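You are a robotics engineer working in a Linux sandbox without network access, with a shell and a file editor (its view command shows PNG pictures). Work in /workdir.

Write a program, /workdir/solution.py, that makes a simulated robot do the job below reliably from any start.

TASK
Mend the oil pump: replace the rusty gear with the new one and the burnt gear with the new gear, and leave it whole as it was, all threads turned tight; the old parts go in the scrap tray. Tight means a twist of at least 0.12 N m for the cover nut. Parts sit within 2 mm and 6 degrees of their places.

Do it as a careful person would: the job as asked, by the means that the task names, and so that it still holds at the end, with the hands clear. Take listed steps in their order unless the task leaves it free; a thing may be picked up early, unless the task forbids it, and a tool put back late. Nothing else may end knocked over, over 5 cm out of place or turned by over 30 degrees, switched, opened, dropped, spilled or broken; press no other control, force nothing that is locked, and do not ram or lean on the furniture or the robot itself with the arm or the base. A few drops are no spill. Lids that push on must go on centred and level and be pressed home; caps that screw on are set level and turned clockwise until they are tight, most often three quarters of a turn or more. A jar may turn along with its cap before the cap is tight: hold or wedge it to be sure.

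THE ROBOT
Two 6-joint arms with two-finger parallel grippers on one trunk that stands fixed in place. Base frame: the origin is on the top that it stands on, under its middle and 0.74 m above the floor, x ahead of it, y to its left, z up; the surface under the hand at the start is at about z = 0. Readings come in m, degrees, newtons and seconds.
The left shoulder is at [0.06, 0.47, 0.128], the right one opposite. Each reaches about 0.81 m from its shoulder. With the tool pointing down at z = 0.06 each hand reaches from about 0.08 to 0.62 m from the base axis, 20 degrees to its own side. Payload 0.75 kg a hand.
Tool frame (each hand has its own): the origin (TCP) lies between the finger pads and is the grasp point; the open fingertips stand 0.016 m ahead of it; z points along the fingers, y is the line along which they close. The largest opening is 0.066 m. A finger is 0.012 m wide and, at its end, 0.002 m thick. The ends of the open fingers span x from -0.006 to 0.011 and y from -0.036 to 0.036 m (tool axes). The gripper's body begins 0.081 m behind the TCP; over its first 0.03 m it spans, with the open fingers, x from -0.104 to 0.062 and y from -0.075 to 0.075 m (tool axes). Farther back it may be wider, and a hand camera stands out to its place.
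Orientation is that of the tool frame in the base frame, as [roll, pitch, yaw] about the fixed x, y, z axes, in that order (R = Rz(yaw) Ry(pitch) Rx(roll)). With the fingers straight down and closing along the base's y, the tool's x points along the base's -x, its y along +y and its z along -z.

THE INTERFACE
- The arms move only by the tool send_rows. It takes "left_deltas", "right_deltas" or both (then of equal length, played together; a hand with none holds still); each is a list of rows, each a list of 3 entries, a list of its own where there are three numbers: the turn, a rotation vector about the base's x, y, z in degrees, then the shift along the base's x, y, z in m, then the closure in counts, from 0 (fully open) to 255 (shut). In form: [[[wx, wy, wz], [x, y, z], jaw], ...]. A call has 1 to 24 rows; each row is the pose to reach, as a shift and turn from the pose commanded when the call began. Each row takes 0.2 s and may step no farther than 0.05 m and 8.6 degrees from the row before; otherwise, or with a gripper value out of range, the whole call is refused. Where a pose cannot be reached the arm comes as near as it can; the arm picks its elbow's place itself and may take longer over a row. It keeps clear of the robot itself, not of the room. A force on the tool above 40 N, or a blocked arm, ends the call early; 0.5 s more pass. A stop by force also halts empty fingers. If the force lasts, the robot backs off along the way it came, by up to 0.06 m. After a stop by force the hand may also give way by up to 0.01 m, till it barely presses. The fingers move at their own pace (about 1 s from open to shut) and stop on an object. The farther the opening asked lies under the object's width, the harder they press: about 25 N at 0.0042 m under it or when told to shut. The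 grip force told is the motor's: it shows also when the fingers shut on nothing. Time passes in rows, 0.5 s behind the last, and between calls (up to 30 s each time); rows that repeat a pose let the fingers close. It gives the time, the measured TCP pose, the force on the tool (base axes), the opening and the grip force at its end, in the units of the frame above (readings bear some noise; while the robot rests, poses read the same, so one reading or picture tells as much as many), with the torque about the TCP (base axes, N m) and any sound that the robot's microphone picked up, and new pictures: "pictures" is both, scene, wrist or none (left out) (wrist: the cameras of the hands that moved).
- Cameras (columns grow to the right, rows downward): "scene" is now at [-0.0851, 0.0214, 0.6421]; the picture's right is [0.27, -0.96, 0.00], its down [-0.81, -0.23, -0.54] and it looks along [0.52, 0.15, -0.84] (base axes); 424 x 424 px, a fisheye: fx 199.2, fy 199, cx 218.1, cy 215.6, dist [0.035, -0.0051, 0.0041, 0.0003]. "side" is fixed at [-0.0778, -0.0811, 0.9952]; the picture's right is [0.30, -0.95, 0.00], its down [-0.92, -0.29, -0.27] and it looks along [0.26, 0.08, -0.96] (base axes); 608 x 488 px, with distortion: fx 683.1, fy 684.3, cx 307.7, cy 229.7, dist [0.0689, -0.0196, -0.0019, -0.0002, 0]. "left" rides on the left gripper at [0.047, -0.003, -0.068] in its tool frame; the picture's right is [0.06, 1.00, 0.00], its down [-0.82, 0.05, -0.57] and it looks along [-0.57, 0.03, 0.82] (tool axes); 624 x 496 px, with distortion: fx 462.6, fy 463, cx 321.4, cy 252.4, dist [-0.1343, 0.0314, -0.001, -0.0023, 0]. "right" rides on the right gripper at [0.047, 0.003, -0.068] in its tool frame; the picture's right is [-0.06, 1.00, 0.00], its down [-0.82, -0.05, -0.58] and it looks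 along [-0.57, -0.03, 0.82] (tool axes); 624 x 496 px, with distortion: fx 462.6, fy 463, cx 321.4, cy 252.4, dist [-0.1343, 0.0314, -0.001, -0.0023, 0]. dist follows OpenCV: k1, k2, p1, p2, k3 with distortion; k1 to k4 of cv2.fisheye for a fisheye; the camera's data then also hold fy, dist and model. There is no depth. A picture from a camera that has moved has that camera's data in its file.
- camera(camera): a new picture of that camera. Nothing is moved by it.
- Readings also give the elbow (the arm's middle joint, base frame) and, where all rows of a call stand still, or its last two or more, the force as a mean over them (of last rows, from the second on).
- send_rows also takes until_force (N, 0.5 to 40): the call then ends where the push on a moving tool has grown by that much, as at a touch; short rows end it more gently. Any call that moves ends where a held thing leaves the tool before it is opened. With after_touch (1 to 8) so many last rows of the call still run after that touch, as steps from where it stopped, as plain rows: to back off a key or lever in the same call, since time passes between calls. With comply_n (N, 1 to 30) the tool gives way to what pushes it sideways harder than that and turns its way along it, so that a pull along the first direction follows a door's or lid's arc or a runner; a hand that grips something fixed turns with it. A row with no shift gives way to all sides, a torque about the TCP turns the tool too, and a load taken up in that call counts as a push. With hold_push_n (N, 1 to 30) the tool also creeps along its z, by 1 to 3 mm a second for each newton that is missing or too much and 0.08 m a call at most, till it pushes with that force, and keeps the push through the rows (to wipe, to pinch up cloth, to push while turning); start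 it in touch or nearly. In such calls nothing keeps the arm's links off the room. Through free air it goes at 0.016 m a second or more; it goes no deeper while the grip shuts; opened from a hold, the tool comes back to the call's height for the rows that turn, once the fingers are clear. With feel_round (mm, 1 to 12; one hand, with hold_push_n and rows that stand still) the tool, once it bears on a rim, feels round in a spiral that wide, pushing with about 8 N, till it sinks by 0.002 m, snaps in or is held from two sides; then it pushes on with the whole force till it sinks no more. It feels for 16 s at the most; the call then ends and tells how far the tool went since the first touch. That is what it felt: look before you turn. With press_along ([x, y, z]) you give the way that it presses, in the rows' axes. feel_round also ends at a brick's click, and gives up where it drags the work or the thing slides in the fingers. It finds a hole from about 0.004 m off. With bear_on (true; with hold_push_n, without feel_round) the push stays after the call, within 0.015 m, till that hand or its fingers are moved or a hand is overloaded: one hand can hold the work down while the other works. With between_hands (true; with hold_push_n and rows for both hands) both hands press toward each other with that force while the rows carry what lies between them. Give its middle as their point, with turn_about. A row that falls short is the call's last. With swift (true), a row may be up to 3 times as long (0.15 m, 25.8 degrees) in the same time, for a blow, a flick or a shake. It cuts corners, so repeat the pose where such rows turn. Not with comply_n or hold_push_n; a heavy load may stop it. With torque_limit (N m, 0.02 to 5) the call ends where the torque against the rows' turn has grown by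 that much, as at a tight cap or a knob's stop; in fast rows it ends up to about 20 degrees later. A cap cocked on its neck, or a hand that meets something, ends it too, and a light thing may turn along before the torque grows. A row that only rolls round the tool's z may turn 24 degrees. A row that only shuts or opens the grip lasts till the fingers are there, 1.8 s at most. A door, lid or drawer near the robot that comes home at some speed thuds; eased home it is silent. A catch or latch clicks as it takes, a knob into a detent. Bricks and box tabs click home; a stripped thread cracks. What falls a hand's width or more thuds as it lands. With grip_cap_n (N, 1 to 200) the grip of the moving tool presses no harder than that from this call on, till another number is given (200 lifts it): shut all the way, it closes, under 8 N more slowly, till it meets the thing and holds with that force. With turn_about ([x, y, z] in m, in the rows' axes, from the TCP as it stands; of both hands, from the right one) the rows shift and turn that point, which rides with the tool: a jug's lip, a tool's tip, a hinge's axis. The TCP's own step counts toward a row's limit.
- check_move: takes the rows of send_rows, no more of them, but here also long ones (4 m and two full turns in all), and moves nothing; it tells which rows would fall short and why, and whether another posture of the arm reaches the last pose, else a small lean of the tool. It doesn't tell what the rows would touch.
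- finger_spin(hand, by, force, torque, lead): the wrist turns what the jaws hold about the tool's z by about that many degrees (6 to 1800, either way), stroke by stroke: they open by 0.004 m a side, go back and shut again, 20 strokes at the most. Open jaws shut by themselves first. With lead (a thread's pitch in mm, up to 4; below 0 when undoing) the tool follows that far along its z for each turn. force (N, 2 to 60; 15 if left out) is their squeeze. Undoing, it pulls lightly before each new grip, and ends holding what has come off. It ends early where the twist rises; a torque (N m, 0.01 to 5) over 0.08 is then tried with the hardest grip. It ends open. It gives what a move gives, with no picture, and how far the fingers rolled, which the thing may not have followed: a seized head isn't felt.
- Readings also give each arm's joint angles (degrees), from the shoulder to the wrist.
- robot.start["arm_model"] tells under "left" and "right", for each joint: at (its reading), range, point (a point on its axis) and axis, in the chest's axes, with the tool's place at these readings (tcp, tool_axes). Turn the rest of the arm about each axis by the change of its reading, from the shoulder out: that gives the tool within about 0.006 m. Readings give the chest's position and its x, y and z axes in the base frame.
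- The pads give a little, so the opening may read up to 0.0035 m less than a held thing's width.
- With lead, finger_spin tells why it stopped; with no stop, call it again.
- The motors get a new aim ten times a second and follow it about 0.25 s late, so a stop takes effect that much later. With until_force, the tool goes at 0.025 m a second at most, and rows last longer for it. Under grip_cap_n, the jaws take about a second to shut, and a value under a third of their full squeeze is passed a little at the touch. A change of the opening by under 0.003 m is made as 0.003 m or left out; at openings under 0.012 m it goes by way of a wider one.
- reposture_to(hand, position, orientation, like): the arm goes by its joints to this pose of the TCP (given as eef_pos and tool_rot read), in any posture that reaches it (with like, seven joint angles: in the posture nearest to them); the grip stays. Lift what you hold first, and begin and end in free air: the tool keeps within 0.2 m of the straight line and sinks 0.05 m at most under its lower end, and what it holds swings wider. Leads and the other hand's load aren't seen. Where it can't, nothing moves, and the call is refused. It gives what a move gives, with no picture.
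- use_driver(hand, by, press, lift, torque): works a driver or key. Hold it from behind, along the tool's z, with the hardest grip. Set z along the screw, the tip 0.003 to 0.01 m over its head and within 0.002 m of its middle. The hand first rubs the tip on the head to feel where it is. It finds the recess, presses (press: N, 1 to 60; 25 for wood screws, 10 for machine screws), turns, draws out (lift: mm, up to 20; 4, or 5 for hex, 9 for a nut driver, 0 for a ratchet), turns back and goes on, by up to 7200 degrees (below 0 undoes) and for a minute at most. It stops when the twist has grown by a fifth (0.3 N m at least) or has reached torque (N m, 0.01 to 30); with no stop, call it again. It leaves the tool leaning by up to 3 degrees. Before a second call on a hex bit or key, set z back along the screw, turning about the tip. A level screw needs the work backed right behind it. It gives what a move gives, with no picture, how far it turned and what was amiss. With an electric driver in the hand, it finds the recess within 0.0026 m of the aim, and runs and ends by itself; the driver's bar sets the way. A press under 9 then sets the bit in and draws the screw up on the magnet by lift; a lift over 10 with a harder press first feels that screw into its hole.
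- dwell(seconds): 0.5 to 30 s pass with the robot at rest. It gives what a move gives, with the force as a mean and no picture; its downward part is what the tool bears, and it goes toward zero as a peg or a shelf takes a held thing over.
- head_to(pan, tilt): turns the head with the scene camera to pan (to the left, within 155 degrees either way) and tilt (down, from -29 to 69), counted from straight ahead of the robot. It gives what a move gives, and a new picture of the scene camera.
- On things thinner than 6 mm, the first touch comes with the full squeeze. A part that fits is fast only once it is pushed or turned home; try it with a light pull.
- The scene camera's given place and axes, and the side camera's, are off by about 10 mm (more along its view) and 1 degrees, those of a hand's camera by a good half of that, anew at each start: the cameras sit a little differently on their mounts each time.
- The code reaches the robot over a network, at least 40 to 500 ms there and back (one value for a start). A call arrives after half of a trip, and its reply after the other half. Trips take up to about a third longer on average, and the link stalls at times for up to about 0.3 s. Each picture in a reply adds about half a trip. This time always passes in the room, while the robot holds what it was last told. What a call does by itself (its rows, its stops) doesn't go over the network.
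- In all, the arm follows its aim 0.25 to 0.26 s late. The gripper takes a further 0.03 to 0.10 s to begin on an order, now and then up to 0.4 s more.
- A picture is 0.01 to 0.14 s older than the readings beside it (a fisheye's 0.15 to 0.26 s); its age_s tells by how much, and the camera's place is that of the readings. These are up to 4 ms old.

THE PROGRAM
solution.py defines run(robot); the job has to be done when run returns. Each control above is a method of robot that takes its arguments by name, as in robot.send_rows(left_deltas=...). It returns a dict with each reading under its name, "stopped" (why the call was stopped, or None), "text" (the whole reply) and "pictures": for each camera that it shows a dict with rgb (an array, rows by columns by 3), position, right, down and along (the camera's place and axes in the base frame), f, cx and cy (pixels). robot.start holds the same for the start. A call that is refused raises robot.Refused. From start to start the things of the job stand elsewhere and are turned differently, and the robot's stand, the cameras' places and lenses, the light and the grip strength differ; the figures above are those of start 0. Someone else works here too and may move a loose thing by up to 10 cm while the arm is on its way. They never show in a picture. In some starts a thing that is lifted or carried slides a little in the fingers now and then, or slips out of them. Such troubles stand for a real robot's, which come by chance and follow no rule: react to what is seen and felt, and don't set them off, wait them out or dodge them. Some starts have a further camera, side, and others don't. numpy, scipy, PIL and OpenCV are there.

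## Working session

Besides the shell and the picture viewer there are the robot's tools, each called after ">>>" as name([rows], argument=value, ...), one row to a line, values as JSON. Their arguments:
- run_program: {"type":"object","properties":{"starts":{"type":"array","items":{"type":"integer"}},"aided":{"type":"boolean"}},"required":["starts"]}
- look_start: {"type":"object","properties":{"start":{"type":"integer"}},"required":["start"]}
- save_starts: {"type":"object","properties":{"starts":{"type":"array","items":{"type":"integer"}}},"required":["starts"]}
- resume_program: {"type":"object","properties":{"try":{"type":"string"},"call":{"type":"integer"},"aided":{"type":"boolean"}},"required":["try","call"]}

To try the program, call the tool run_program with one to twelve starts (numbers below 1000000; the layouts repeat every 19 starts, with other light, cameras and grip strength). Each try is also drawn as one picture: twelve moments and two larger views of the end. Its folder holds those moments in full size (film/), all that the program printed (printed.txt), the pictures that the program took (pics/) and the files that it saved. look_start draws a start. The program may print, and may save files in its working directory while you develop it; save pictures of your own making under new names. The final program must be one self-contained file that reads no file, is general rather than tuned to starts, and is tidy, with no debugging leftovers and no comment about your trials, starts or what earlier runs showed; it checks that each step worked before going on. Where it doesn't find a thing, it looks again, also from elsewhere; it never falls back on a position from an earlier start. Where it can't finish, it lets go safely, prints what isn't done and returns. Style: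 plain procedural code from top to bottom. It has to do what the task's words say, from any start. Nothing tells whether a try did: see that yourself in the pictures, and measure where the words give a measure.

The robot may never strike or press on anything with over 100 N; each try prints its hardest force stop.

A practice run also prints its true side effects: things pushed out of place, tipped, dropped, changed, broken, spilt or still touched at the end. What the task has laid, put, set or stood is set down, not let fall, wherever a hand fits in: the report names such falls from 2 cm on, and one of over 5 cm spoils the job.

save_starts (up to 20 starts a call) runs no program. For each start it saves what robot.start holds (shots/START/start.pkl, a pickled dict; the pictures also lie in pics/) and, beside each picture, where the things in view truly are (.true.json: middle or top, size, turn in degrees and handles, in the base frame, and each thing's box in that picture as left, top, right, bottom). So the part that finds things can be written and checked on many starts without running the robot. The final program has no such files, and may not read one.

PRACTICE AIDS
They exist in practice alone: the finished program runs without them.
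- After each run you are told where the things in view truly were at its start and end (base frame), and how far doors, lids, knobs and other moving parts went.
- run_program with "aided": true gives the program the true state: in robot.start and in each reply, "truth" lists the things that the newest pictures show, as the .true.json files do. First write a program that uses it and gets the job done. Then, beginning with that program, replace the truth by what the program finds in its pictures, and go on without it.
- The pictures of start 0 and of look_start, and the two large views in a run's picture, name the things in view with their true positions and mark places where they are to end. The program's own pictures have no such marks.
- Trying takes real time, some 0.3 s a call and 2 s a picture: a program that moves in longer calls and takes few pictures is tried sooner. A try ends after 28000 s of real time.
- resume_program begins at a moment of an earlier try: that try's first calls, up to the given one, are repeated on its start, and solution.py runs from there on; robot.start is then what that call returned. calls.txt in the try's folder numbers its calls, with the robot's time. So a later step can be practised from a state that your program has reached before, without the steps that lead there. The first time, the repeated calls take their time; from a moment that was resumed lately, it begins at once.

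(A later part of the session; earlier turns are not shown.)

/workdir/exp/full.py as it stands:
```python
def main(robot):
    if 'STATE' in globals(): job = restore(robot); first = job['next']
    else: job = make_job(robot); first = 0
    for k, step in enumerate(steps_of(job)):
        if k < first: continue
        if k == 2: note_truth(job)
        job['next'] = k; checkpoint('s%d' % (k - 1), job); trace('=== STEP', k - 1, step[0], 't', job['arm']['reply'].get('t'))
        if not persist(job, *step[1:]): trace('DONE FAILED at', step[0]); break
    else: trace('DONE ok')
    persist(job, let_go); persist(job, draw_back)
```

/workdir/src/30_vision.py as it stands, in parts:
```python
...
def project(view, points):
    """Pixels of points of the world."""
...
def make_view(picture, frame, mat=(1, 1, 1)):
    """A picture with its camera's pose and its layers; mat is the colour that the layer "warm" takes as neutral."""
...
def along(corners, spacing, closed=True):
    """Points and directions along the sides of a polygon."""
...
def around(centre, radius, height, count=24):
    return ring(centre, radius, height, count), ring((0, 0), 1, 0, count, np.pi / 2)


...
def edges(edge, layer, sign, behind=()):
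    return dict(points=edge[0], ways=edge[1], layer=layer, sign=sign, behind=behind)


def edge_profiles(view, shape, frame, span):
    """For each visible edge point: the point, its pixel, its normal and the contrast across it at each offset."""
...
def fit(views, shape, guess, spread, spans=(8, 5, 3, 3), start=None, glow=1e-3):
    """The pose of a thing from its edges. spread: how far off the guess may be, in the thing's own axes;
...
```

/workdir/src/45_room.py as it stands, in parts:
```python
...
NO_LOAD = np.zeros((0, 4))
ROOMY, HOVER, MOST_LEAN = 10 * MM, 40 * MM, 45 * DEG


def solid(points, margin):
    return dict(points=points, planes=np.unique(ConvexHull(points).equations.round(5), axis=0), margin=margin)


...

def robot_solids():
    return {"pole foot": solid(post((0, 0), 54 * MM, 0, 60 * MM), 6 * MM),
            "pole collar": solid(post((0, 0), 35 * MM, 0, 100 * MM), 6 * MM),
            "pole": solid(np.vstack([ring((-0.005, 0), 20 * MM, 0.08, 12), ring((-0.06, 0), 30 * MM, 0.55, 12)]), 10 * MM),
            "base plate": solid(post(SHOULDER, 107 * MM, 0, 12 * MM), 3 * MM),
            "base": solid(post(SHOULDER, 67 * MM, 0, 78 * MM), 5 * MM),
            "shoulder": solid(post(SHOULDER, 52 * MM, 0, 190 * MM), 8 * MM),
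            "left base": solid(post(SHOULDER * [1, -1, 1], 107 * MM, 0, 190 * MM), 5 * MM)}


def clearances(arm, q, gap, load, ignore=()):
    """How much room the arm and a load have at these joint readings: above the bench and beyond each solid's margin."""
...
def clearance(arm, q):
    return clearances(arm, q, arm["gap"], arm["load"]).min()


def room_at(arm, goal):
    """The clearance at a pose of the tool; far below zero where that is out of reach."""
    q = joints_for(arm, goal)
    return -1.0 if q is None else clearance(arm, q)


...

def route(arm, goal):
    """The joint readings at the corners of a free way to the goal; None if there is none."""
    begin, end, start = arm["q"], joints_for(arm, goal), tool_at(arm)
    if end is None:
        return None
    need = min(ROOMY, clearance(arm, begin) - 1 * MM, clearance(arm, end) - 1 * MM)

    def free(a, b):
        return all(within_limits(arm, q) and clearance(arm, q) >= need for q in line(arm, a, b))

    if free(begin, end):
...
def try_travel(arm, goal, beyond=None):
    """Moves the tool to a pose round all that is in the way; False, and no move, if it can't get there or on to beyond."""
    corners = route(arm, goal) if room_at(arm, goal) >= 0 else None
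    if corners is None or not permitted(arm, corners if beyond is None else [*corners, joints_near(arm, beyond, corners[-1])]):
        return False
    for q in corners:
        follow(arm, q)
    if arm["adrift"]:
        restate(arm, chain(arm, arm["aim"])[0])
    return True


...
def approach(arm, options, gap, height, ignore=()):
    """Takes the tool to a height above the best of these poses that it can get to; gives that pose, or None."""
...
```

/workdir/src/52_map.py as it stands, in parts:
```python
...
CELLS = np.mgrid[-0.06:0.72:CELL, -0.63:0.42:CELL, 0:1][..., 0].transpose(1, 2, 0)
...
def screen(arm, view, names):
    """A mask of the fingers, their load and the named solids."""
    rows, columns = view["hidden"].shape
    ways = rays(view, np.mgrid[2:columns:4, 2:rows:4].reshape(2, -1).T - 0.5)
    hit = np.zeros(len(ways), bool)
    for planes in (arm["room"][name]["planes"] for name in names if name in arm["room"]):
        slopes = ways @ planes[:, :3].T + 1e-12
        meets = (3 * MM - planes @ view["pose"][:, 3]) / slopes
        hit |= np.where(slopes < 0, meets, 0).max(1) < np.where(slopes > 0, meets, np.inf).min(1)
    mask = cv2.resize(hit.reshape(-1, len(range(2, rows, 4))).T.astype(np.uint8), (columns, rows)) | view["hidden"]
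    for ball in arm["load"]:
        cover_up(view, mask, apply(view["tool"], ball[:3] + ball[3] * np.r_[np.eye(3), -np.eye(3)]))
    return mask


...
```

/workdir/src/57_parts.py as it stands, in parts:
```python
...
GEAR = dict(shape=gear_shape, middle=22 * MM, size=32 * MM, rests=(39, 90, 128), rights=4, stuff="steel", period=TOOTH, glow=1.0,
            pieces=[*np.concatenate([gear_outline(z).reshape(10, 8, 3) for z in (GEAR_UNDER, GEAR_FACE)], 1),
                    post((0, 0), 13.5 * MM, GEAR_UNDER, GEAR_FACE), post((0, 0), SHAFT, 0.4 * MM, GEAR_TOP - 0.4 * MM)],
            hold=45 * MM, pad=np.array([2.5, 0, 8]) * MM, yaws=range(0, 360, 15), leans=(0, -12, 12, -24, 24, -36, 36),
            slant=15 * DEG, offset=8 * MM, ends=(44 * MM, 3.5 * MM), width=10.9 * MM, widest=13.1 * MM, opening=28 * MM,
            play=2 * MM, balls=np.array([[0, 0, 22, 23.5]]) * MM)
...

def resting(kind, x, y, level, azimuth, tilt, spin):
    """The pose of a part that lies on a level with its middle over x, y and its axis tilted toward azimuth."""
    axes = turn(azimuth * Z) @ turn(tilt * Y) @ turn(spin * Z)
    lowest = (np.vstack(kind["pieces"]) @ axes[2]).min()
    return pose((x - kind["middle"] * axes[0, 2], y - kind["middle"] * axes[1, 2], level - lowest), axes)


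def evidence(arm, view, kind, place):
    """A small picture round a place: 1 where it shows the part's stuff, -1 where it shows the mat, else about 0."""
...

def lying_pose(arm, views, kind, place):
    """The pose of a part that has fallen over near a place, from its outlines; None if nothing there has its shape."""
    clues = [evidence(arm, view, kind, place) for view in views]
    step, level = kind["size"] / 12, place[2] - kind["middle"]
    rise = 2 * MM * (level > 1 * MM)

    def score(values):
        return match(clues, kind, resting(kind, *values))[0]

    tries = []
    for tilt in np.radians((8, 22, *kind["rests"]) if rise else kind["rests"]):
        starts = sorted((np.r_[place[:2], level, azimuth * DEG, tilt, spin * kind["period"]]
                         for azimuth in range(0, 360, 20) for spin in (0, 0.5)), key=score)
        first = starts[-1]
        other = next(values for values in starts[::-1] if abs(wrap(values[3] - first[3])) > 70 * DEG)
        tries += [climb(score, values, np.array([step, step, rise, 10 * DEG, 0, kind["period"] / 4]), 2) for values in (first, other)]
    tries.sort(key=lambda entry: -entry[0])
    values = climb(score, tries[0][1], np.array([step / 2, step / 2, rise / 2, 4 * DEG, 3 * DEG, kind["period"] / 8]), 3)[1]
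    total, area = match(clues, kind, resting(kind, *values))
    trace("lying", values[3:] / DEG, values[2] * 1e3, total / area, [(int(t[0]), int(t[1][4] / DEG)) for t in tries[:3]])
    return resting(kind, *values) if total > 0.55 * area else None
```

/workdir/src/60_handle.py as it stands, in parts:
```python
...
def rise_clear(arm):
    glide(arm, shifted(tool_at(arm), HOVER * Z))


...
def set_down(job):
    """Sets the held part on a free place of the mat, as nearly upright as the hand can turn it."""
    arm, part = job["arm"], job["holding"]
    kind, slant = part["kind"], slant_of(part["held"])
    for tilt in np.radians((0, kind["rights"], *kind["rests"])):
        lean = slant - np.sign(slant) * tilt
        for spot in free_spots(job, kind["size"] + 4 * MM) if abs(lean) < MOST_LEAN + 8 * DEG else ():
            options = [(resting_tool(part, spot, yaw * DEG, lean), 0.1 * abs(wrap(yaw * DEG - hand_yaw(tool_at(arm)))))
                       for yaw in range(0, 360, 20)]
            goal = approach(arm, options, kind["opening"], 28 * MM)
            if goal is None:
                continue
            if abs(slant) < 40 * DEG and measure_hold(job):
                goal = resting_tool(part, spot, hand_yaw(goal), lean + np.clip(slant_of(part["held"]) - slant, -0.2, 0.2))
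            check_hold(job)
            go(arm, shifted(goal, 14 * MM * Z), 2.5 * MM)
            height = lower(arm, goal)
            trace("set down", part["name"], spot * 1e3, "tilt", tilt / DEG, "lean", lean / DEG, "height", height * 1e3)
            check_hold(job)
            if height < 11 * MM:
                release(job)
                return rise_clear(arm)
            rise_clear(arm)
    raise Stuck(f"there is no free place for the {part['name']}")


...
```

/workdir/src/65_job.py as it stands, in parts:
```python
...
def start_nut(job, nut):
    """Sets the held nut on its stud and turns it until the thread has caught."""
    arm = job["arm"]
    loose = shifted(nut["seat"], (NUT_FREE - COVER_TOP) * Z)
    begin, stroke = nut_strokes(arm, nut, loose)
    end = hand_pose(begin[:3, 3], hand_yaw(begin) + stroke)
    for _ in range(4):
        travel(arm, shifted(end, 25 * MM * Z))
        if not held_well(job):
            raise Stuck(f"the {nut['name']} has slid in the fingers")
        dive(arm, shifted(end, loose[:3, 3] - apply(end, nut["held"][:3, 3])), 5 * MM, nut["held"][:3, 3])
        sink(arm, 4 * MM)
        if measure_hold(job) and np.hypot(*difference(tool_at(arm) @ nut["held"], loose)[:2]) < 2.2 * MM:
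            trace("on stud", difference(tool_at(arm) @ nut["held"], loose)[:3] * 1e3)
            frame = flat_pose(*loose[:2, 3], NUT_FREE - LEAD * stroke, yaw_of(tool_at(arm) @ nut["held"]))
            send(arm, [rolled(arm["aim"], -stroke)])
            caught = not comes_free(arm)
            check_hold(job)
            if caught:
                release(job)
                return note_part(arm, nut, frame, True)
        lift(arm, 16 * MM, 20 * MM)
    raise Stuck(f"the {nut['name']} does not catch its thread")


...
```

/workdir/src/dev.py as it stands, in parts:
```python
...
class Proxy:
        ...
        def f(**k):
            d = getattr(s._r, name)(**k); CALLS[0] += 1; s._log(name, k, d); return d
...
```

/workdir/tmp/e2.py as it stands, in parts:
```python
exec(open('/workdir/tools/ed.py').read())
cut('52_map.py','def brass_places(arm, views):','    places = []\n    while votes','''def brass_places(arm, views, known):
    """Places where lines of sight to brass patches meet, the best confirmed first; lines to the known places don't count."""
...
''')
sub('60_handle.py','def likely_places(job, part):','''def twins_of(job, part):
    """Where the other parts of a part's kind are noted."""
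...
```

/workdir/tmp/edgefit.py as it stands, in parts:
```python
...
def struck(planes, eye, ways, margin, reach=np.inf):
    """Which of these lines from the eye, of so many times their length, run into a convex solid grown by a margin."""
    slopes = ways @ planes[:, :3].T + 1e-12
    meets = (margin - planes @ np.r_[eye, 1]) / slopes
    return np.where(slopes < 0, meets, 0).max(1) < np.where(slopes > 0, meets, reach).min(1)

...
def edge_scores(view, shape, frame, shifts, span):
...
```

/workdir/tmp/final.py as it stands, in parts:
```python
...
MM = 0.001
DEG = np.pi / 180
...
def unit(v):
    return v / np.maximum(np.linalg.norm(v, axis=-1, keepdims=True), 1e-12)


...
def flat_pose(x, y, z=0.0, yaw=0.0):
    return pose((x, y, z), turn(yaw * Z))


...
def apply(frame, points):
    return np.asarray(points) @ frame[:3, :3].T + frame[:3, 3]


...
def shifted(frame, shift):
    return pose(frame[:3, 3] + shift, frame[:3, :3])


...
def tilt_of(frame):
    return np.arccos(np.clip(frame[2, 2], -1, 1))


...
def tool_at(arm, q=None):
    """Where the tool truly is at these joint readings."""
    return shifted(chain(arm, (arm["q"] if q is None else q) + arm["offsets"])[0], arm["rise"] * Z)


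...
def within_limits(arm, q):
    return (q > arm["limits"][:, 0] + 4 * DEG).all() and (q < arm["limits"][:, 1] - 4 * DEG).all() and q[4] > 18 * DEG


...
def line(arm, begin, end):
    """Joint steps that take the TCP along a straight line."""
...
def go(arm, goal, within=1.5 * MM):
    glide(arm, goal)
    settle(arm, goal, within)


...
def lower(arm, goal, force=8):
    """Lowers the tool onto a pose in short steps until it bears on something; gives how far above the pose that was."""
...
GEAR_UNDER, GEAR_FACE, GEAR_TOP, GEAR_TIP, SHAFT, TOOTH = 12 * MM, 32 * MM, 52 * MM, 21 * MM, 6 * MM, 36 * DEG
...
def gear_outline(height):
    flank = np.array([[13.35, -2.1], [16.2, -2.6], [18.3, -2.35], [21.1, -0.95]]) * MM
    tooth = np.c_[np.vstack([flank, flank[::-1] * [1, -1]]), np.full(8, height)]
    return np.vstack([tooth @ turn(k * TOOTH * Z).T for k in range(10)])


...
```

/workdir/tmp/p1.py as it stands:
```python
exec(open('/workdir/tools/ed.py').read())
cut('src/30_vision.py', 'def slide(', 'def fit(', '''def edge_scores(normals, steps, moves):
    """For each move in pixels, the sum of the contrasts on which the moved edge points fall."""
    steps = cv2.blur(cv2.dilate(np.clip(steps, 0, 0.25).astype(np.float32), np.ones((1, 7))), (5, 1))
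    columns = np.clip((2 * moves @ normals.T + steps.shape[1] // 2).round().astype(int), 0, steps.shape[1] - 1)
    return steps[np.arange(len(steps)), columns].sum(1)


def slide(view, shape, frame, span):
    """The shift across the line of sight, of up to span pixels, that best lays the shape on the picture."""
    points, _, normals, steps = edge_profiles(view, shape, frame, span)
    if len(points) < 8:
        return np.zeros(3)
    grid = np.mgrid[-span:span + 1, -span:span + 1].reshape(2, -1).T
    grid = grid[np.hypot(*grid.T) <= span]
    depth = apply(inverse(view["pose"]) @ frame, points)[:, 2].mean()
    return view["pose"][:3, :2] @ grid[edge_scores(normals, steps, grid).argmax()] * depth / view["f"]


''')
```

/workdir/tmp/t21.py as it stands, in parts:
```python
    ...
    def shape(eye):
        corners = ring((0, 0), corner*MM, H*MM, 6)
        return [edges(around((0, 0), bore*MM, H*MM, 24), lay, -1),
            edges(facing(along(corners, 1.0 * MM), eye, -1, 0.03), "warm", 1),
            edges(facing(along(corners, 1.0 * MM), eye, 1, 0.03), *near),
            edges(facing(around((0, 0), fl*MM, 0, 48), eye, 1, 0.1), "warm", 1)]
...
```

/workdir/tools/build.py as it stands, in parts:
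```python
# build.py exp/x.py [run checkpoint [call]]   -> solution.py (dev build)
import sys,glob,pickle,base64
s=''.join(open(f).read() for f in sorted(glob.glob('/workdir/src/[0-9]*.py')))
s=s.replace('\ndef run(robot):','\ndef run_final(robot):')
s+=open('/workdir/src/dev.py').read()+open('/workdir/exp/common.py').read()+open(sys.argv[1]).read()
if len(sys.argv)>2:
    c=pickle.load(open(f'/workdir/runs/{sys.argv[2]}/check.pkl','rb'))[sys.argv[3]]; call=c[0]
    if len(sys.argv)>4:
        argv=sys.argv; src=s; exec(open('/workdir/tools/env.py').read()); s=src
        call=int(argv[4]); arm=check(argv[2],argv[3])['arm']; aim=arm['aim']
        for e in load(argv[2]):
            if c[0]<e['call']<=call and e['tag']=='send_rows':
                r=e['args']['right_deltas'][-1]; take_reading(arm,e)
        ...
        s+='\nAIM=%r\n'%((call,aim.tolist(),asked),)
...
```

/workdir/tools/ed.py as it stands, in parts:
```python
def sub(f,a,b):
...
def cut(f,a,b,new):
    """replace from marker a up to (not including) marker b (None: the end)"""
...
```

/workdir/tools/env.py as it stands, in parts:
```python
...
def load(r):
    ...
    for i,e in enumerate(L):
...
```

```bash
cd /workdir && sed -i "s#'src/30_vision.py'#'30_vision.py'#" tmp/p1.py && cat >> tmp/p1.py <<'EOF'
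sub('45_room.py', '''def robot_solids():''', '''def struck(thing, eye, ways, margin, reach=np.inf):
    """Which of these lines from the eye, of so many times their length, run into a solid grown by a margin."""
    slopes = ways @ thing["planes"][:, :3].T + 1e-12
    meets = (margin - thing["planes"] @ np.r_[eye, 1]) / slopes
    return np.where(slopes < 0, meets, 0).max(1) < np.where(slopes > 0, meets, reach).min(1)


def robot_solids():''')
cut('52_map.py', '''    for planes in (arm["room"][name]["planes"]''', '''    mask = cv2.resize(hit''', '''    for name in set(names) & set(arm["room"]):
        hit |= struck(arm["room"][name], view["pose"][:3, 3], ways, 3 * MM)
''')
sub('57_parts.py', '''

def resting(kind''', '''GEAR_SOLIDS = [solid(piece, 0.0) for piece in GEAR["pieces"]]


def whole_gear_shape(eye):
    """All edges of a gear that show from any side."""
    side = SHAFT * unit(np.cross(eye, Z))
    tips = gear_outline(0).reshape(10, 8, 3)[:, 3:5].reshape(-1, 3)
    found = [along(gear_outline(z), 1.8 * MM) for z in (GEAR_UNDER, GEAR_FACE)]
    found += [around((0, 0), SHAFT - 1.15 * MM, z, 20) for z in (0, GEAR_TOP)]
    found += [along(tip + np.outer([GEAR_UNDER, GEAR_FACE], Z), 3 * MM, closed=False) for tip in tips]
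    found += [along(way * side + np.outer([1 * MM, GEAR_TOP - 1 * MM], Z), 1.2 * MM, closed=False) for way in (-1, 1)]
    points, ways = (np.vstack(part) for part in zip(*found))
    hidden = np.any([struck(piece, eye, points - eye, -0.3 * MM, 1) for piece in GEAR_SOLIDS], 0)
    return [edges((points[~hidden], ways[~hidden]), "red", 0)]


def resting(kind''')
sub('57_parts.py', '''def lying_pose(arm, views, kind, place):
    """The pose of a part that has fallen over near a place, from its outlines; None if nothing there has its shape."""
    clues = [evidence(arm, view, kind, place) for view in views]
    step, level = kind["size"] / 12, place[2] - kind["middle"]
    rise = 2 * MM * (level > 1 * MM)
''', '''def toppled_gear(views, place):
    """The pose of a gear that lies on the bench near a place, from its edges; None if none does."""
    shifts, tries = np.mgrid[-10:10.1:0.5, -10:10.1:0.5, 0:1].reshape(3, -1).T * MM, []
    for tilt, azimuth in itertools.product(GEAR["rests"], range(0, 360, 8)):
        frame = resting(GEAR, *place[:2], 0, azimuth * DEG, tilt * DEG, TOOTH / 2)
        scores, count = np.zeros(len(shifts)), 1
        for view in views:
            _, _, normals, steps = edge_profiles(view, whole_gear_shape, frame, 60)
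            if len(steps):
                scores += edge_scores(normals, steps, project(view, place + shifts) - project(view, place))
                count += len(steps)
        tries.append((scores.max() / count, shifted(frame, shifts[scores.argmax()])))
    fits = [fit(views, whole_gear_shape, frame @ flat_pose(0, 0, 0, spin), [2 * MM] * 3 + [0.08] * 3, (10, 8, 5, 3, 3), glow=GEAR["glow"])
            for _, frame in sorted(tries, key=lambda entry: -entry[0])[:8] for spin in (0, -TOOTH / 3, TOOTH / 3)]
    trace("toppled", sorted([(round(f["share"], 2), int(tilt_of(f["pose"]) / DEG)) for f in fits])[::-1][:6])
    fits = [found for found in fits if found["share"] > 0.5 and found["count"] > 80
            and apply(found["pose"], np.vstack(GEAR["pieces"]))[:, 2].min() > -4 * MM]
    return max(fits, key=lambda found: found["share"])["pose"] if fits else None


def lying_pose(arm, views, kind, place):
    """The pose of a part that has fallen over near a place, from edges or outlines; None if nothing there has its shape."""
    step, level = kind["size"] / 12, place[2] - kind["middle"]
    rise = 2 * MM * (level > 1 * MM)
    frame = toppled_gear(views, place) if kind["shape"] is gear_shape and not rise else None
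    if frame is not None:
        return frame
    clues = [evidence(arm, view, kind, place) for view in views]
''')
# overhead transit
sub('45_room.py', '''ROOMY, HOVER, MOST_LEAN = 10 * MM, 40 * MM, 45 * DEG
''', '''ROOMY, HOVER, MOST_LEAN = 10 * MM, 40 * MM, 45 * DEG
OVERHEAD = 56 * MM      # the height at which the hand passes over any loose part, wherever that has got to
''')
sub('45_room.py', '''def route(arm, goal):
    """The joint readings at the corners of a free way to the goal; None if there is none."""''', '''def route(arm, goal, floor):
    """The joint readings at the corners of a free way to the goal, above a floor but for its ends; None if there is none."""''')
sub('45_room.py', '''    def free(a, b):
        return all(within_limits(arm, q) and clearance(arm, q) >= need for q in line(arm, a, b))
''', '''    def passable(q):
        room = clearances(arm, q, arm["gap"], arm["load"])
        at_an_end = min(np.hypot(*(tool_at(arm, q) - frame)[:2, 3]) for frame in (start, goal)) < 15 * MM
        return within_limits(arm, q) and room.min() >= need and (at_an_end or room[0] >= floor)

    def free(a, b):
        return all(map(passable, line(arm, a, b)))
''')
sub('45_room.py', '''    corners = route(arm, goal) if room_at(arm, goal) >= 0 else None
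''', '''    corners = route(arm, goal, OVERHEAD) or route(arm, goal, 0.0) if room_at(arm, goal) >= 0 else None
''')
sub('60_handle.py', '''approach(arm, options, kind["opening"], 28 * MM)''', '''approach(arm, options, kind["opening"], OVERHEAD + 4 * MM)''')
sub('60_handle.py', '''            go(arm, shifted(goal, 14 * MM * Z), 2.5 * MM)
            height = lower(arm, goal)
''', '''            go(arm, shifted(goal, OVERHEAD * Z), 2.5 * MM)
            height = lower(arm, goal)
''')
sub('60_handle.py', '''                return rise_clear(arm)
            rise_clear(arm)
''', '''                return rise_clear(arm)
            job["free"] &= np.linalg.norm(CELLS - spot, axis=-1) > 10 * MM
            rise_clear(arm)
''')
sub('65_job.py', '''nut["held"][:3, 3])), 5 * MM, nut["held"][:3, 3])''', '''nut["held"][:3, 3])), 8 * MM, nut["held"][:3, 3])''')
EOF
python tmp/p1.py && cat > tmp/t1.py <<'EOF'
exec(open('/workdir/tools/env.py').read())
import time
S=pickle.load(open('/workdir/tmp/lying.pkl','rb')); sel=eval(sys.argv[1])
def trace(*a): pass
for k in sel:
    if k>=len(S): break
    s=S[k]; V=[make_view(w,w['pose'],w['mat'])|dict(hidden=w['hidden'],tool=w['tool']) for w in s['views']]
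    t0=time.time(); f=toppled_gear(V,s['place'])
    err=None if s['truth'] is None or f is None else ((s['truth'][0]-apply(f,0.026*Z))*1e3).round(1)
    print(k,s['run'][:3]+s['run'][9:],len(V),'T',None if s['truth'] is None else s['truth'][1],'fit',None if f is None else round(tilt_of(f)/DEG),err,'%.0fs'%(time.time()-t0),flush=True)
EOF
(OMP_NUM_THREADS=1 timeout 560 python tmp/t1.py "range(0,60,2)" > tmp/o1.txt 2>&1 &) ; OMP_NUM_THREADS=1 timeout 560 python tmp/t1.py "range(1,60,2)" > tmp/o2.txt 2>&1; sleep 5; cat tmp/o1.txt tmp/o2.txt | sort -n
```

```text
0 0200 2 T 128 fit 129 [2.8 1.3 1.8] 5s
1 0200 2 T 128 fit 128 [2.1 1.3 2.6] 5s
2 0200 2 T 87 fit 88 [1.2 0.4 1.7] 5s
3 0200 2 T 87 fit 88 [1.1 0.1 2.1] 5s
4 02012 2 T 39 fit 39 [-0.  -0.2 -1.2] 5s
5 02012 2 T 39 fit 39 [-0.5 -0.4 -0.5] 5s
6 02012 2 T 87 fit 88 [-0.5  0.2 -0.4] 5s
7 02012 2 T 87 fit 87 [-0.7  0.3 -0.3] 5s
8 02012 2 T 90 fit 90 [-0.7  0.4 -0.7] 5s
9 02012 2 T 90 fit 90 [-0.4  0.4 -0.3] 5s
10 0240 2 T 128 fit 129 [2.8 1.3 1.8] 4s
11 0240 2 T 128 fit 128 [2.1 1.5 2.2] 5s
12 0240 2 T 87 fit 88 [ 1.4 -0.3  1.2] 5s
13 0240 2 T 87 fit 88 [ 2.7 -0.7  0.8] 5s
14 0270 2 T 128 fit 129 [2.7 1.5 2. ] 5s
15 0270 2 T 128 fit 129 [2.1 1.1 2.7] 5s
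16 0270 2 T 87 fit 88 [1.6 0.2 1.3] 5s
17 0270 2 T 87 fit 88 [1.8 0.5 1. ] 5s
18 02813 2 T 87 fit 87 [-0.5  0.   0.6] 5s
19 02813 2 T 87 fit 88 [-0.9 -0.   0.5] 5s
20 02813 2 T 39 fit 39 [ 0.3 -0.3  0. ] 5s
21 02813 2 T 39 fit 39 [ 0.1 -0.4  0.2] 5s
22 02950 2 T 39 fit 39 [ 0.  -0.1 -1. ] 5s
23 02950 2 T 39 fit 39 [-0.1 -0.2 -0.4] 5s
24 02952 2 T 90 fit 90 [-0.   1.  -0.4] 5s
25 02952 2 T 90 fit 90 [-0.   1.   0.1] 5s
26 02952 2 T 90 fit 90 [-0.2  0.8 -0.3] 5s
27 02952 2 T 90 fit 90 [0.  1.1 0.4] 5s
28 02952 2 T 90 fit 90 [ 0.1  1.2 -0.4] 5s
29 02952 2 T 90 fit 90 [0.1 0.9 0.3] 5s
30 02953 2 T None fit None None 5s
31 02956 2 T None fit None None 5s
32 02956 2 T 39 fit 39 [0.3 0.8 0.9] 5s
33 02956 2 T 39 fit 39 [0.5 0.8 0.3] 5s
34 03038 2 T 128 fit 128 [2.4 1.1 1.9] 5s
35 03038 2 T 128 fit 128 [2.  1.  2.3] 5s
36 03038 2 T 90 fit 90 [1.5 0.4 0.9] 5s
37 03038 2 T 90 fit 90 [1.3 0.1 1.2] 5s
38 038107 2 T 39 fit 39 [-0.1 -0.1 -0.4] 5s
39 038107 2 T 39 fit 39 [-0.3 -0.2  0. ] 5s
40 038109 2 T 90 fit 90 [0.  0.4 0.3] 5s
41 038109 2 T 90 fit 91 [0.2 0.5 0.2] 5s
42 038109 2 T None fit None None 5s
43 038109 2 T None fit None None 5s
44 03815 2 T 130 fit 130 [-0.5 -0.7 -1.1] 5s
45 03815 2 T 130 fit 130 [-0.3 -0.4 -1. ] 5s
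46 03815 2 T 130 fit 130 [-0.1 -0.5 -1.4] 5s
47 03815 2 T None fit None None 5s
48 03815 2 T 130 fit 130 [-0.2 -0.5 -1.4] 5s
49 03815 2 T 130 fit 130 [-0.1 -0.6 -1.1] 5s
50 03815 2 T 128 fit 128 [-0.6 -1.4 -1.3] 5s
51 03815 2 T 128 fit 128 [-0.8 -1.4 -1.2] 5s
52 03815 2 T None fit None None 5s
53 03815 2 T 128 fit 128 [-0.7 -1.3 -0.9] 5s
54 03815 2 T 128 fit 128 [-0.7 -1.3 -1.3] 5s
55 03815 2 T 128 fit 128 [-0.7 -1.3 -1.2] 5s
```

```bash
cd /workdir && python tools/build.py exp/full.py && wc -l solution.py
```

```text
2210 solution.py
```

>>> run_program(starts=[15,109,0,12,8,1], aided=true)

```text
start 15: the program ran to its end; ended at 1675 s after 1198 calls; force stops 0; side effects: none; picture: runs/039_start15/film.png
truly, at the start (base frame, m): new gear middle [0.084, -0.224, 0.026], turned 117.0 degrees; new gear middle [0.231, -0.153, 0.026], turned 126.0 degrees; pump cover middle [0.136, -0.07, 0.061], turned -90.0 degrees; cover nut middle [0.1, -0.023, 0.063], turned -90.0 degrees; cover nut middle [0.1, -0.117, 0.063], turned -90.0 degrees; cover nut middle [0.172, -0.07, 0.063], turned -90.0 degrees; scrap tray top [0.072, 0.192, 0.004], turned -64.0 degrees; gear rack middle [0.195, -0.29, 0.01], turned -90.0 degrees; spanner middle [0.4, -0.47, 0.004], turned -30.0 degrees; leaflet middle [0.401, -0.03, 0.133], turned -94.0 degrees
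truly, at the end (base frame, m): new gear middle [0.13, -0.051, 0.042], turned 159.0 degrees; new gear middle [0.13, -0.088, 0.042], turned -174.0 degrees; pump cover middle [0.136, -0.069, 0.061], turned -90.0 degrees; cover nut middle [0.1, -0.023, 0.063], turned -31.0 degrees; cover nut middle [0.1, -0.117, 0.063], turned -36.0 degrees; cover nut middle [0.172, -0.07, 0.063], turned -33.0 degrees; rusty gear middle [0.065, 0.23, 0.027], turned -123.0 degrees; burnt gear middle [0.086, 0.165, 0.027], turned -23.0 degrees; scrap tray top [0.072, 0.192, 0.004], turned -64.0 degrees; spanner middle [0.4, -0.47, 0.004], turned -30.0 degrees; gear rack middle [0.195, -0.29, 0.01], turned -90.0 degrees; scrap tray middle [0.072, 0.192, 0.014], turned -64.0 degrees
[1194|1194] DONE ok

start 109: the program ran to its end; ended at 1959 s after 1286 calls; force stops 0; side effects: none; picture: runs/039_start109/film.png
truly, at the start (base frame, m): new gear middle [0.108, -0.198, 0.02], turned -102.0 degrees; new gear middle [0.338, -0.268, 0.026], turned -116.0 degrees; pump cover middle [0.236, -0.07, 0.061], turned -90.0 degrees; cover nut middle [0.2, -0.023, 0.063], turned -90.0 degrees; cover nut middle [0.2, -0.117, 0.063], turned -90.0 degrees; cover nut middle [0.272, -0.07, 0.063], turned -90.0 degrees; scrap tray top [0.274, 0.179, 0.004], turned -63.0 degrees; leaflet middle [0.5, -0.056, 0.133], turned -92.0 degrees; scrap tray middle [0.274, 0.179, 0.014], turned -63.0 degrees; gear rack middle [0.168, -0.282, 0.01], turned -99.0 degrees; spanner middle [0.5, -0.47, 0.004], turned -30.0 degrees
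truly, at the end (base frame, m): new gear middle [0.23, -0.088, 0.042], turned 75.0 degrees; new gear middle [0.23, -0.052, 0.042], turned 125.0 degrees; pump cover middle [0.236, -0.069, 0.061], turned -90.0 degrees; cover nut middle [0.2, -0.023, 0.063], turned 87.0 degrees; cover nut middle [0.2, -0.117, 0.063], turned -98.0 degrees; cover nut middle [0.272, -0.07, 0.063], turned 87.0 degrees; rusty gear middle [0.256, 0.219, 0.027], turned -155.0 degrees; burnt gear middle [0.289, 0.16, 0.027], turned -80.0 degrees; scrap tray top [0.274, 0.179, 0.004], turned -63.0 degrees; gear rack middle [0.168, -0.282, 0.01], turned -99.0 degrees; spanner middle [0.5, -0.47, 0.004], turned -30.0 degrees; scrap tray middle [0.274, 0.179, 0.014], turned -63.0 degrees
Trouble: there is no room to grip the new gear 1.
Trouble: there is no room to grip the new gear 1.
Trouble: there is no room to grip the new gear 1.
[1282|1282] DONE ok

start 0: the program ran to its end; ended at 1602 s after 1179 calls; force stops 0; side effects: none; picture: runs/039_start0/film.png
truly, at the start (base frame, m): new gear middle [0.151, -0.031, 0.026], turned 170.0 degrees; new gear middle [0.433, -0.229, 0.02], turned 92.0 degrees; pump cover middle [0.286, -0.02, 0.061], turned -90.0 degrees; cover nut middle [0.25, 0.027, 0.063], turned -90.0 degrees; cover nut middle [0.25, -0.067, 0.063], turned -90.0 degrees; cover nut middle [0.322, -0.02, 0.063], turned -90.0 degrees; scrap tray top [0.248, 0.192, 0.004], turned -53.0 degrees; leaflet middle [0.513, 0.06, 0.133], turned -95.0 degrees; gear rack middle [0.344, -0.24, 0.01], turned -90.0 degrees; scrap tray middle [0.248, 0.192, 0.014], turned -53.0 degrees; spanner middle [0.55, -0.42, 0.004], turned -30.0 degrees
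truly, at the end (base frame, m): new gear middle [0.28, -0.038, 0.042], turned 148.0 degrees; new gear middle [0.28, -0.001, 0.042], turned -57.0 degrees; pump cover middle [0.286, -0.019, 0.061], turned -90.0 degrees; cover nut middle [0.25, 0.027, 0.063], turned -34.0 degrees; cover nut middle [0.25, -0.067, 0.063], turned 88.0 degrees; cover nut middle [0.322, -0.02, 0.063], turned 26.0 degrees; rusty gear middle [0.222, 0.226, 0.027], turned -152.0 degrees; burnt gear middle [0.269, 0.172, 0.027], turned -73.0 degrees; scrap tray top [0.248, 0.192, 0.004], turned -53.0 degrees; gear rack middle [0.344, -0.24, 0.01], turned -90.0 degrees; scrap tray middle [0.248, 0.192, 0.014], turned -53.0 degrees; spanner middle [0.55, -0.42, 0.004], turned -30.0 degrees
[1176|1176] DONE ok

start 12: the program ran to its end; ended at 1774 s after 1318 calls; force stops 0; side effects: none; picture: runs/039_start12/film.png
truly, at the start (base frame, m): new gear middle [0.226, -0.318, 0.023], turned 83.0 degrees; new gear middle [0.104, -0.035, 0.026], turned -123.0 degrees; pump cover middle [0.236, -0.02, 0.061], turned -90.0 degrees; cover nut middle [0.2, 0.027, 0.063], turned -90.0 degrees; cover nut middle [0.2, -0.067, 0.063], turned -90.0 degrees; cover nut middle [0.272, -0.02, 0.063], turned -90.0 degrees; scrap tray top [0.142, 0.17, 0.004], turned -73.0 degrees; gear rack middle [0.295, -0.262, 0.01], turned -106.0 degrees; leaflet middle [0.472, 0.101, 0.133], turned -82.0 degrees; scrap tray middle [0.142, 0.17, 0.014], turned -73.0 degrees; spanner middle [0.5, -0.42, 0.004], turned -30.0 degrees
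truly, at the end (base frame, m): new gear middle [0.23, -0.002, 0.042], turned 9.0 degrees; new gear middle [0.23, -0.038, 0.042], turned -64.0 degrees; pump cover middle [0.236, -0.02, 0.061], turned -90.0 degrees; cover nut middle [0.2, 0.027, 0.063], turned -91.0 degrees; cover nut middle [0.2, -0.067, 0.063], turned 27.0 degrees; cover nut middle [0.272, -0.02, 0.063], turned 85.0 degrees; rusty gear middle [0.133, 0.215, 0.027], turned -129.0 degrees; burnt gear middle [0.151, 0.149, 0.027], turned -63.0 degrees; scrap tray top [0.142, 0.17, 0.004], turned -73.0 degrees; gear rack middle [0.295, -0.262, 0.01], turned -106.0 degrees; spanner middle [0.5, -0.42, 0.004], turned -30.0 degrees; scrap tray middle [0.142, 0.17, 0.014], turned -73.0 degrees
Trouble: the new gear 1 slipped out of the fingers.
Trouble: the new gear 1 slipped out of the fingers.
[1315|1315] DONE ok

start 8: the program ran to its end; ended at 1627 s after 981 calls; force stops 0; side effects: none; picture: runs/039_start8/film.png
truly, at the start (base frame, m): new gear middle [0.078, -0.342, 0.026], turned -149.0 degrees; new gear middle [0.16, -0.298, 0.026], turned 150.0 degrees; pump cover middle [0.186, -0.07, 0.061], turned -90.0 degrees; cover nut middle [0.15, -0.023, 0.063], turned -90.0 degrees; cover nut middle [0.15, -0.117, 0.063], turned -90.0 degrees; cover nut middle [0.222, -0.07, 0.063], turned -90.0 degrees; scrap tray top [0.198, 0.153, 0.004], turned -104.0 degrees; spanner middle [0.45, -0.47, 0.004], turned -30.0 degrees; gear rack middle [0.245, -0.29, 0.01], turned -90.0 degrees; leaflet middle [0.431, -0.17, 0.133], turned -97.0 degrees; scrap tray middle [0.198, 0.153, 0.014], turned -104.0 degrees
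truly, at the end (base frame, m): new gear middle [0.18, -0.088, 0.042], turned -146.0 degrees; new gear middle [0.18, -0.051, 0.042], turned -124.0 degrees; pump cover middle [0.186, -0.069, 0.061], turned -90.0 degrees; cover nut middle [0.15, -0.023, 0.063], turned 27.0 degrees; cover nut middle [0.15, -0.117, 0.063], turned -153.0 degrees; cover nut middle [0.222, -0.07, 0.063], turned -34.0 degrees; rusty gear middle [0.212, 0.198, 0.027], turned -134.0 degrees; burnt gear middle [0.189, 0.131, 0.027], turned -28.0 degrees; scrap tray top [0.198, 0.153, 0.004], turned -104.0 degrees; gear rack middle [0.245, -0.29, 0.01], turned -90.0 degrees; spanner middle [0.45, -0.47, 0.004], turned -30.0 degrees; leaflet middle [0.431, -0.17, 0.133], turned -97.0 degrees; scrap tray middle [0.198, 0.153, 0.014], turned -104.0 degrees
[977|977] DONE ok

start 1: the program ran to its end; ended at 1654 s after 1157 calls; force stops 0; side effects: none; picture: runs/039_start1/film.png
truly, at the start (base frame, m): new gear middle [0.148, -0.071, 0.026], turned -86.0 degrees; new gear middle [0.155, -0.152, 0.026], turned 172.0 degrees; pump cover middle [0.236, 0.03, 0.061], turned -90.0 degrees; cover nut middle [0.2, 0.077, 0.063], turned -90.0 degrees; cover nut middle [0.2, -0.017, 0.063], turned -90.0 degrees; cover nut middle [0.272, 0.03, 0.063], turned -90.0 degrees; scrap tray top [0.157, 0.25, 0.004], turned -117.0 degrees; leaflet middle [0.495, -0.024, 0.133], turned -88.0 degrees; gear rack middle [0.295, -0.19, 0.01], turned -90.0 degrees; scrap tray middle [0.157, 0.25, 0.014], turned -117.0 degrees; spanner middle [0.5, -0.37, 0.004], turned -30.0 degrees
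truly, at the end (base frame, m): new gear middle [0.23, 0.012, 0.042], turned -106.0 degrees; new gear middle [0.23, 0.048, 0.042], turned 53.0 degrees; pump cover middle [0.236, 0.03, 0.061], turned -90.0 degrees; cover nut middle [0.2, 0.077, 0.063], turned -94.0 degrees; cover nut middle [0.2, -0.017, 0.063], turned -158.0 degrees; cover nut middle [0.272, 0.03, 0.063], turned 26.0 degrees; rusty gear middle [0.166, 0.292, 0.027], turned -155.0 degrees; burnt gear middle [0.138, 0.231, 0.027], turned -60.0 degrees; scrap tray top [0.157, 0.25, 0.004], turned -117.0 degrees; scrap tray middle [0.157, 0.25, 0.014], turned -117.0 degrees; spanner middle [0.5, -0.37, 0.004], turned -30.0 degrees; gear rack middle [0.295, -0.19, 0.01], turned -90.0 degrees
[1154|1154] DONE ok
```

```bash
cd /workdir && cat tools/sum.sh && tools/sum.sh 039 | cut -c1-220 | head -80
```

```text
#!/bin/bash
# sum.sh RUNPREFIX : the notable lines of each run
for d in /workdir/runs/$1_*; do [ -f $d/trace.txt ] || continue; echo "== $(basename $d)"; python3 - $d <<'P'
import sys,re
o=[]
for l in open(sys.argv[1]+'/trace.txt'):
    m=re.match(r'\[\d+\|(\d+)\] (.*)',l.strip())
    if not m: continue
    i,t=m[1],m[2]; w=t.split()
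    num=lambda k: float(w[k])
    if t.startswith(('TROUBLE','TEXT','search','lying','DONE FAILED')): o.append(i+' '+t[:70])
    elif t.startswith('CHECK'): o.append(i+' CHECK')
    elif t.startswith('tight after'): o.append('T%s+%d'%(w[2],num(3)))
    elif t.startswith('free after'): o.append('F'+w[2])
    elif t.startswith('inserted'): o.append('ins%.0f'%num(-1))
    elif t.startswith('into tray'): o.append('tray%.0f'%num(2)+('/e%.0f/l%.0f'%(num(3),num(4)) if len(w)>3 else ''))
    elif t.startswith('in tray') and num(-1)<600: o.append(i+' '+t)
    elif t.startswith('set down') and (abs(num(-1))>4 or abs(num(-5))>1): o.append(i+' '+t)
    elif t.startswith('on stud'): o.append('stud'+re.sub(r'(\.\d)\d',r'\1',t[8:]))
    elif t.startswith(('standing','seated')) and num(1)<.75: o.append(i+' '+t[:18])
    elif t.startswith('hold') and float(re.search(r' (\d\.\d+) \d+ \[',t)[1])<.7: o.append(i+' '+t[:26])
    elif t.startswith('calibrated'): o.append('misfit'+w[-1])
print('; '.join(o)[:2500])
P
done
== 039_start0
misfit1.087; F19; F19; F19; tray1/e50/l39; 531 standing 0.258 77 ; 531 standing 0.262 78 ; 581 set down new gear 1 [ 240. -210. 0.] tilt 90.000 lean -38.065 height -0.468; 590 standing 0.279 82 ; 590 standing 0.327 97 ; 
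== 039_start1
misfit0.864; F19; F19; F19; tray-3/e48/l57; ins-0; tray-1/e51/l39; ins-0; ins-0; stud[0.0 0.0 0.3]; T17+10; stud[ 0.1 0.1 -0.3]; T17+15; 1095 hold nut 3 0.694 43 [-0.68; stud[-0.2 0.4 1. ]; T17+10
== 039_start109
misfit0.681; F19; F18; F19; tray-0/e48/l39; 493 seated 0.736 206 [; 505 standing 0.275 85 ; 505 standing 0.273 83 ; 567 standing 0.211 62 ; 567 standing 0.235 69 ; 567 lying [ 52. 52.5 -36. ] -0.000 0.502 [(3046, 39), (2
== 039_start12
misfit0.796; F18; F19; F19; tray-1/e58/l39; 520 standing 0.359 107; 520 standing 0.360 107; 596 TROUBLE the new gear 1 slipped out of the fingers None; 597 TEXT halted 28] chest axes: [[1.0, 0.0, 0.0], [0.0, 1.0, 0.0], [
== 039_start15
misfit0.989; F19; F19; F18; tray-1/e50/l39; ins-5; tray-1/e78/l39; 699 search new gear 2 [[ 270.67 -59.67 0. ] [ 448.71 -490.71 0. ]]; 705 standing 0.306 90 ; 705 standing 0.279 82 ; ins-5; ins-0; stud[ 0.3 -0.0 -0.2]; T
== 039_start8
misfit0.650; F19; F19; F18; tray-1/e58/l39; ins0; tray-0/e84/l39; ins1; ins-0; stud[0.0 0.1 0.3]; T17+5; stud[-0.4 0.4 -0.2]; T17+5; stud[-0.1 -0.0 -0.3]; T17+5
```

```bash
cd /workdir && cat tools/tr.sh; echo; grep -v "lower\|pull\|twist\|pinpoint" runs/039_start109/trace.txt | awk -F'[][|]' '$2>=480 && $2<=900' | cut -c1-230
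```

```text
#!/bin/bash
# tr.sh run from to [grep -v pattern]
awk -F'[][|]' -v a=${2:-0} -v b=${3:-99999} '$2>=a && $2<=b' /workdir/runs/$1/trace.txt | grep -v "${4:-lower\|CHECKP\|resettle\|TEXT}" | sed 's/|[0-9]*\]/]/; s/np.float[0-9]*//g' | cut -c1-190

[481|481] into tray -0.248 48.063 39.000
[483|483] LAG [-0.03 -2.28 1.28 0.04 -0.44 -0.21] [0.6, -0.2, -2.6]
[487|487] in tray rusty gear 1719.000
[487|487] === STEP 7 fit the new gear 1 t 706.400
[493|493] seated 0.736 206 [-0.7 -0.2 0.24 -0.11 0.55 0.64]
[493|493] mesh -0.543
[505|505] standing 0.275 85 -0.039 0.016
[505|505] standing 0.273 83 2.172 1.523
[505|505] toppled [(0.82, 89), (0.81, 89), (0.71, 89), (0.71, 89), (0.51, 92), (0.51, 91)]
[511|511] toppled [(0.77, 90), (0.77, 90), (0.69, 89), (0.69, 89), (0.52, 89), (0.51, 89)]
[511|511] AUDIT located new gear 1 at [ 116.88 -200.04 20.03] err [ 0.2 0.6 -0. ] tilt 90/90
[516|516] hover outline new gear 1 0.261
[525|525] gripped new gear 1 tip [ 105.81 -197.34 19.05] yaw -13.0 tilt 49.9 gap 10.9 32.800 F [0.5, -0.6, 0.0] Mz 0.030 None
[552|552] set down new gear 1 [ 267. -264. 0.] tilt 0.000 lean -40.267 height 1.379
[567|567] standing 0.211 62 -0.220 0.008
[567|567] standing 0.235 69 1.767 0.685
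[567|567] toppled [(0.35, 93), (0.34, 94), (0.32, 94), (0.31, 88), (0.27, 87), (0.26, 85)]
[567|567] lying [ 52. 52.5 -36. ] -0.000 0.502 [(3046, 39), (2813, 128), (2748, 90)]
[578|578] LAG [ 0.48 -0.54 1.24 0.14 0.04 0.87] [3.6, 1.6, 1.5]
[581|581] LAG [-0.34 0.33 -1.25 0. -0.12 -0.57] [-4.5, -4.2, -2.9]
[584|584] LAG [ 0.21 -0.61 1.32 -0. -0.2 0.36] [2.5, 3.3, 2.2]
[599|599] LAG [-0.18 -1.07 1.54 0.16 -0.41 -0.18] [4.0, 6.3, 2.1]
[607|607] bench: rack [ 176.81 -284.48] [75.94 31.11] lumps [[ 274. -255. 0. ] [ 302.57 -223.71 0. ] [ 521.85 -489.9 0. ]]
[607|607] search new gear 1 [[ 274. -255. 0. ] [ 302.57 -223.71 0. ] [ 521.85 -489.9 0. ]]
[619|619] standing 0.222 67 0.526 0.009
[619|619] standing 0.260 78 2.657 3.549
[619|619] toppled [(0.34, 95), (0.31, 92), (0.3, 94), (0.3, 87), (0.27, 87), (0.26, 92)]
[619|619] lying [174. 76.5 19.12] -0.000 0.469 [(2966, 90), (2899, 128), (2749, 128)]
[625|625] standing 0.291 90 0.107 0.014
[625|625] standing 0.299 93 0.251 0.937
[625|625] toppled [(0.76, 87), (0.74, 92), (0.73, 86), (0.66, 91), (0.5, 87), (0.46, 94)]
[631|631] toppled [(0.75, 87), (0.75, 87), (0.7, 92), (0.64, 90), (0.59, 84), (0.54, 86)]
[631|631] AUDIT located new gear 1 at [ 306.14 -225.51 21.55] err [ 0.7 -0.5 -0.5] tilt 87/87
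[632|632] TROUBLE there is no room to grip the new gear 1 None
[635|635] LAG [ 0.14 0.91 -1.42 0.02 0.59 0.26] [-1.9, -5.4, -1.7]
[640|640] seated 0.765 205 [-0.29 -0.01 0.56 -0.03 0.06 0.72]
[640|640] mesh -0.079
[642|642] LAG [-0.47 -0.44 1.35 0.22 -0.64 0.02] [5.4, 4.3, 0.7]
[646|646] standing 0.283 85 -0.248 0.007
[646|646] standing 0.290 87 -1.246 1.060
[646|646] toppled [(0.73, 87), (0.73, 87), (0.72, 92), (0.7, 92), (0.48, 93), (0.48, 87)]
[652|652] toppled [(0.76, 87), (0.75, 87), (0.72, 92), (0.71, 92), (0.57, 86), (0.54, 86)]
[652|652] AUDIT located new gear 1 at [ 306.29 -225.63 21.21] err [ 0.5 -0.4 -0.2] tilt 88/87
[653|653] TROUBLE there is no room to grip the new gear 1 None
[661|661] seated 0.794 223 [-0.36 -0.16 0.2 -0.08 0.06 0.79]
[661|661] mesh -0.071
[667|667] standing 0.286 87 -0.166 0.017
[667|667] standing 0.291 88 -0.477 0.493
[667|667] toppled [(0.76, 87), (0.73, 92), (0.73, 85), (0.72, 92), (0.5, 93), (0.5, 88)]
[673|673] toppled [(0.75, 87), (0.75, 87), (0.7, 92), (0.7, 92), (0.61, 85), (0.58, 85)]
[673|673] AUDIT located new gear 1 at [ 306.18 -225.44 21.25] err [ 0.7 -0.5 -0.2] tilt 88/87
[674|674] TROUBLE there is no room to grip the new gear 1 None
[682|682] seated 0.761 204 [-0.33 -0.19 0.18 -0.2 0.19 0.66]
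[682|682] mesh 0.127
[688|688] standing 0.289 88 0.382 0.020
[688|688] standing 0.292 89 0.136 1.362
[688|688] toppled [(0.76, 87), (0.76, 87), (0.74, 92), (0.66, 91), (0.52, 87), (0.5, 94)]
[694|694] toppled [(0.76, 87), (0.72, 92), (0.72, 86), (0.71, 92), (0.57, 86), (0.56, 85)]
[694|694] AUDIT located new gear 1 at [ 306.32 -225.41 20.98] err [ 0.5 -0.6 0. ] tilt 88/87
[698|698] hover outline new gear 1 0.732
[713|713] gripped new gear 1 tip [ 317.94 -235.68 16.07] yaw -42.6 tilt 40.5 gap 10.9 33.200 F [-2.6, -1.0, 0.8] Mz -0.070 None
[740|740] set down new gear 1 [ 108. -174. 0.] tilt 0.000 lean 47.383 height -0.599
[749|749] standing 1.000 306 -0.640 0.055
[749|749] AUDIT located new gear 1 at [ 105.88 -175.25 25.36] err [-0.6 0.9 0.6] tilt 0/0
[753|753] hover new gear 1 0.992 120 [-0.02 0.44 0.53 0. -0.03 -0.01]
[768|768] gripped new gear 1 tip [ 105.82 -174.35 37.11] yaw 88.6 tilt 0.4 gap 10.9 33.100 F [0.2, 0.5, 0.4] Mz 0.010 None
[769|769] LAG [-0.05 -0.43 -1.22 0.01 0.6 -0.07] [-0.3, 0.4, -5.6]
[770|770] hold new gear 1 0.894 59 [ 0.55 0.19 0.12 -0.23 0.19 0.09] 10.900
[770|770] AUDIT held new gear 1 at [ 104.83 -179.71 53.25] err [0.4 0.4 0.8] tilt 1/0
[770|770] held well? [-1.59 0.01 0.34] 0.232
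[774|774] hold new gear 1 0.879 58 [-0.02 -0.07 -0.26 0.11 -0.1 -0.08] 10.900
[774|774] AUDIT held new gear 1 at [241.85 -52.4 82.56] err [ 0.4 -0. -0.6] tilt 0/0
[774|774] held well? [-1.53 0.02 0.08] 0.309
[775|775] LAG [ 0.01 -1.23 1.3 -0.08 -0.96 -0.05] [3.5, 7.9, -1.3]
[798|798] inserted new gear 1 0.505
[807|807] seated 0.980 299 [-0.04 -0.54 0.58 -0.07 -0.1 0.01]
[807|807] === STEP 8 put the burnt gear in the scrap tray t 1229.000
[823|823] gripped burnt gear tip [241.03 -88.43 52.16] yaw 74.3 tilt 0.2 gap 10.9 32.500 F [-1.8, -2.1, 0.3] Mz -0.050 None
[836|836] LAG [ 0.37 0.54 0.28 -0.74 -1.3 0.77] [-2.7, -10.0, -1.7]
[838|838] tray check 344 230 0 457
[850|850] into tray -1.399 65.455 39.000
[856|856] in tray burnt gear 1296.000
[856|856] === STEP 9 fit the new gear 2 t 1282.100
[862|862] seated 0.993 295 [-0.1 -0.33 0.29 -0.07 -0.09 -0.79]
[862|862] mesh 1.451
[868|868] standing 0.977 297 0.412 0.018
[868|868] AUDIT located new gear 2 at [ 270. -256.31 26.41] err [ 0.6 -0.4 -0.4] tilt 0/0
[872|872] hover new gear 2 0.975 116 [ 0.18 -0.11 0.32 0.01 -0.02 -0.05]
[882|882] gripped new gear 2 tip [ 271.84 -254.87 36.86] yaw 44.0 tilt 0.1 gap 10.9 32.900 F [1.4, 1.1, 0.0] Mz 0.010 None
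[883|883] LAG [ 0.08 -0.55 -1.35 0.04 0.76 -0.13] [-0.4, 0.8, -5.8]
[884|884] hold new gear 2 0.912 62 [ 0.2 0.24 0.13 -0.27 0.12 -0.26] 10.900
[884|884] AUDIT held new gear 2 at [ 267.04 -260.22 53.48] err [ 0.5 -0.4 -0.5] tilt 1/0
[884|884] held well? [-0.1 0.02 -0.74] 0.388
[888|888] hold new gear 2 0.786 55 [ 0.08 -0.54 0.05 1.03 0.38 0.18] 10.900
[888|888] AUDIT held new gear 2 at [239.51 -90.31 82.17] err [ 0.4 -0.1 -0.2] tilt 1/0
[888|888] held well? [-0.32 0.28 -0.68] 0.760
```

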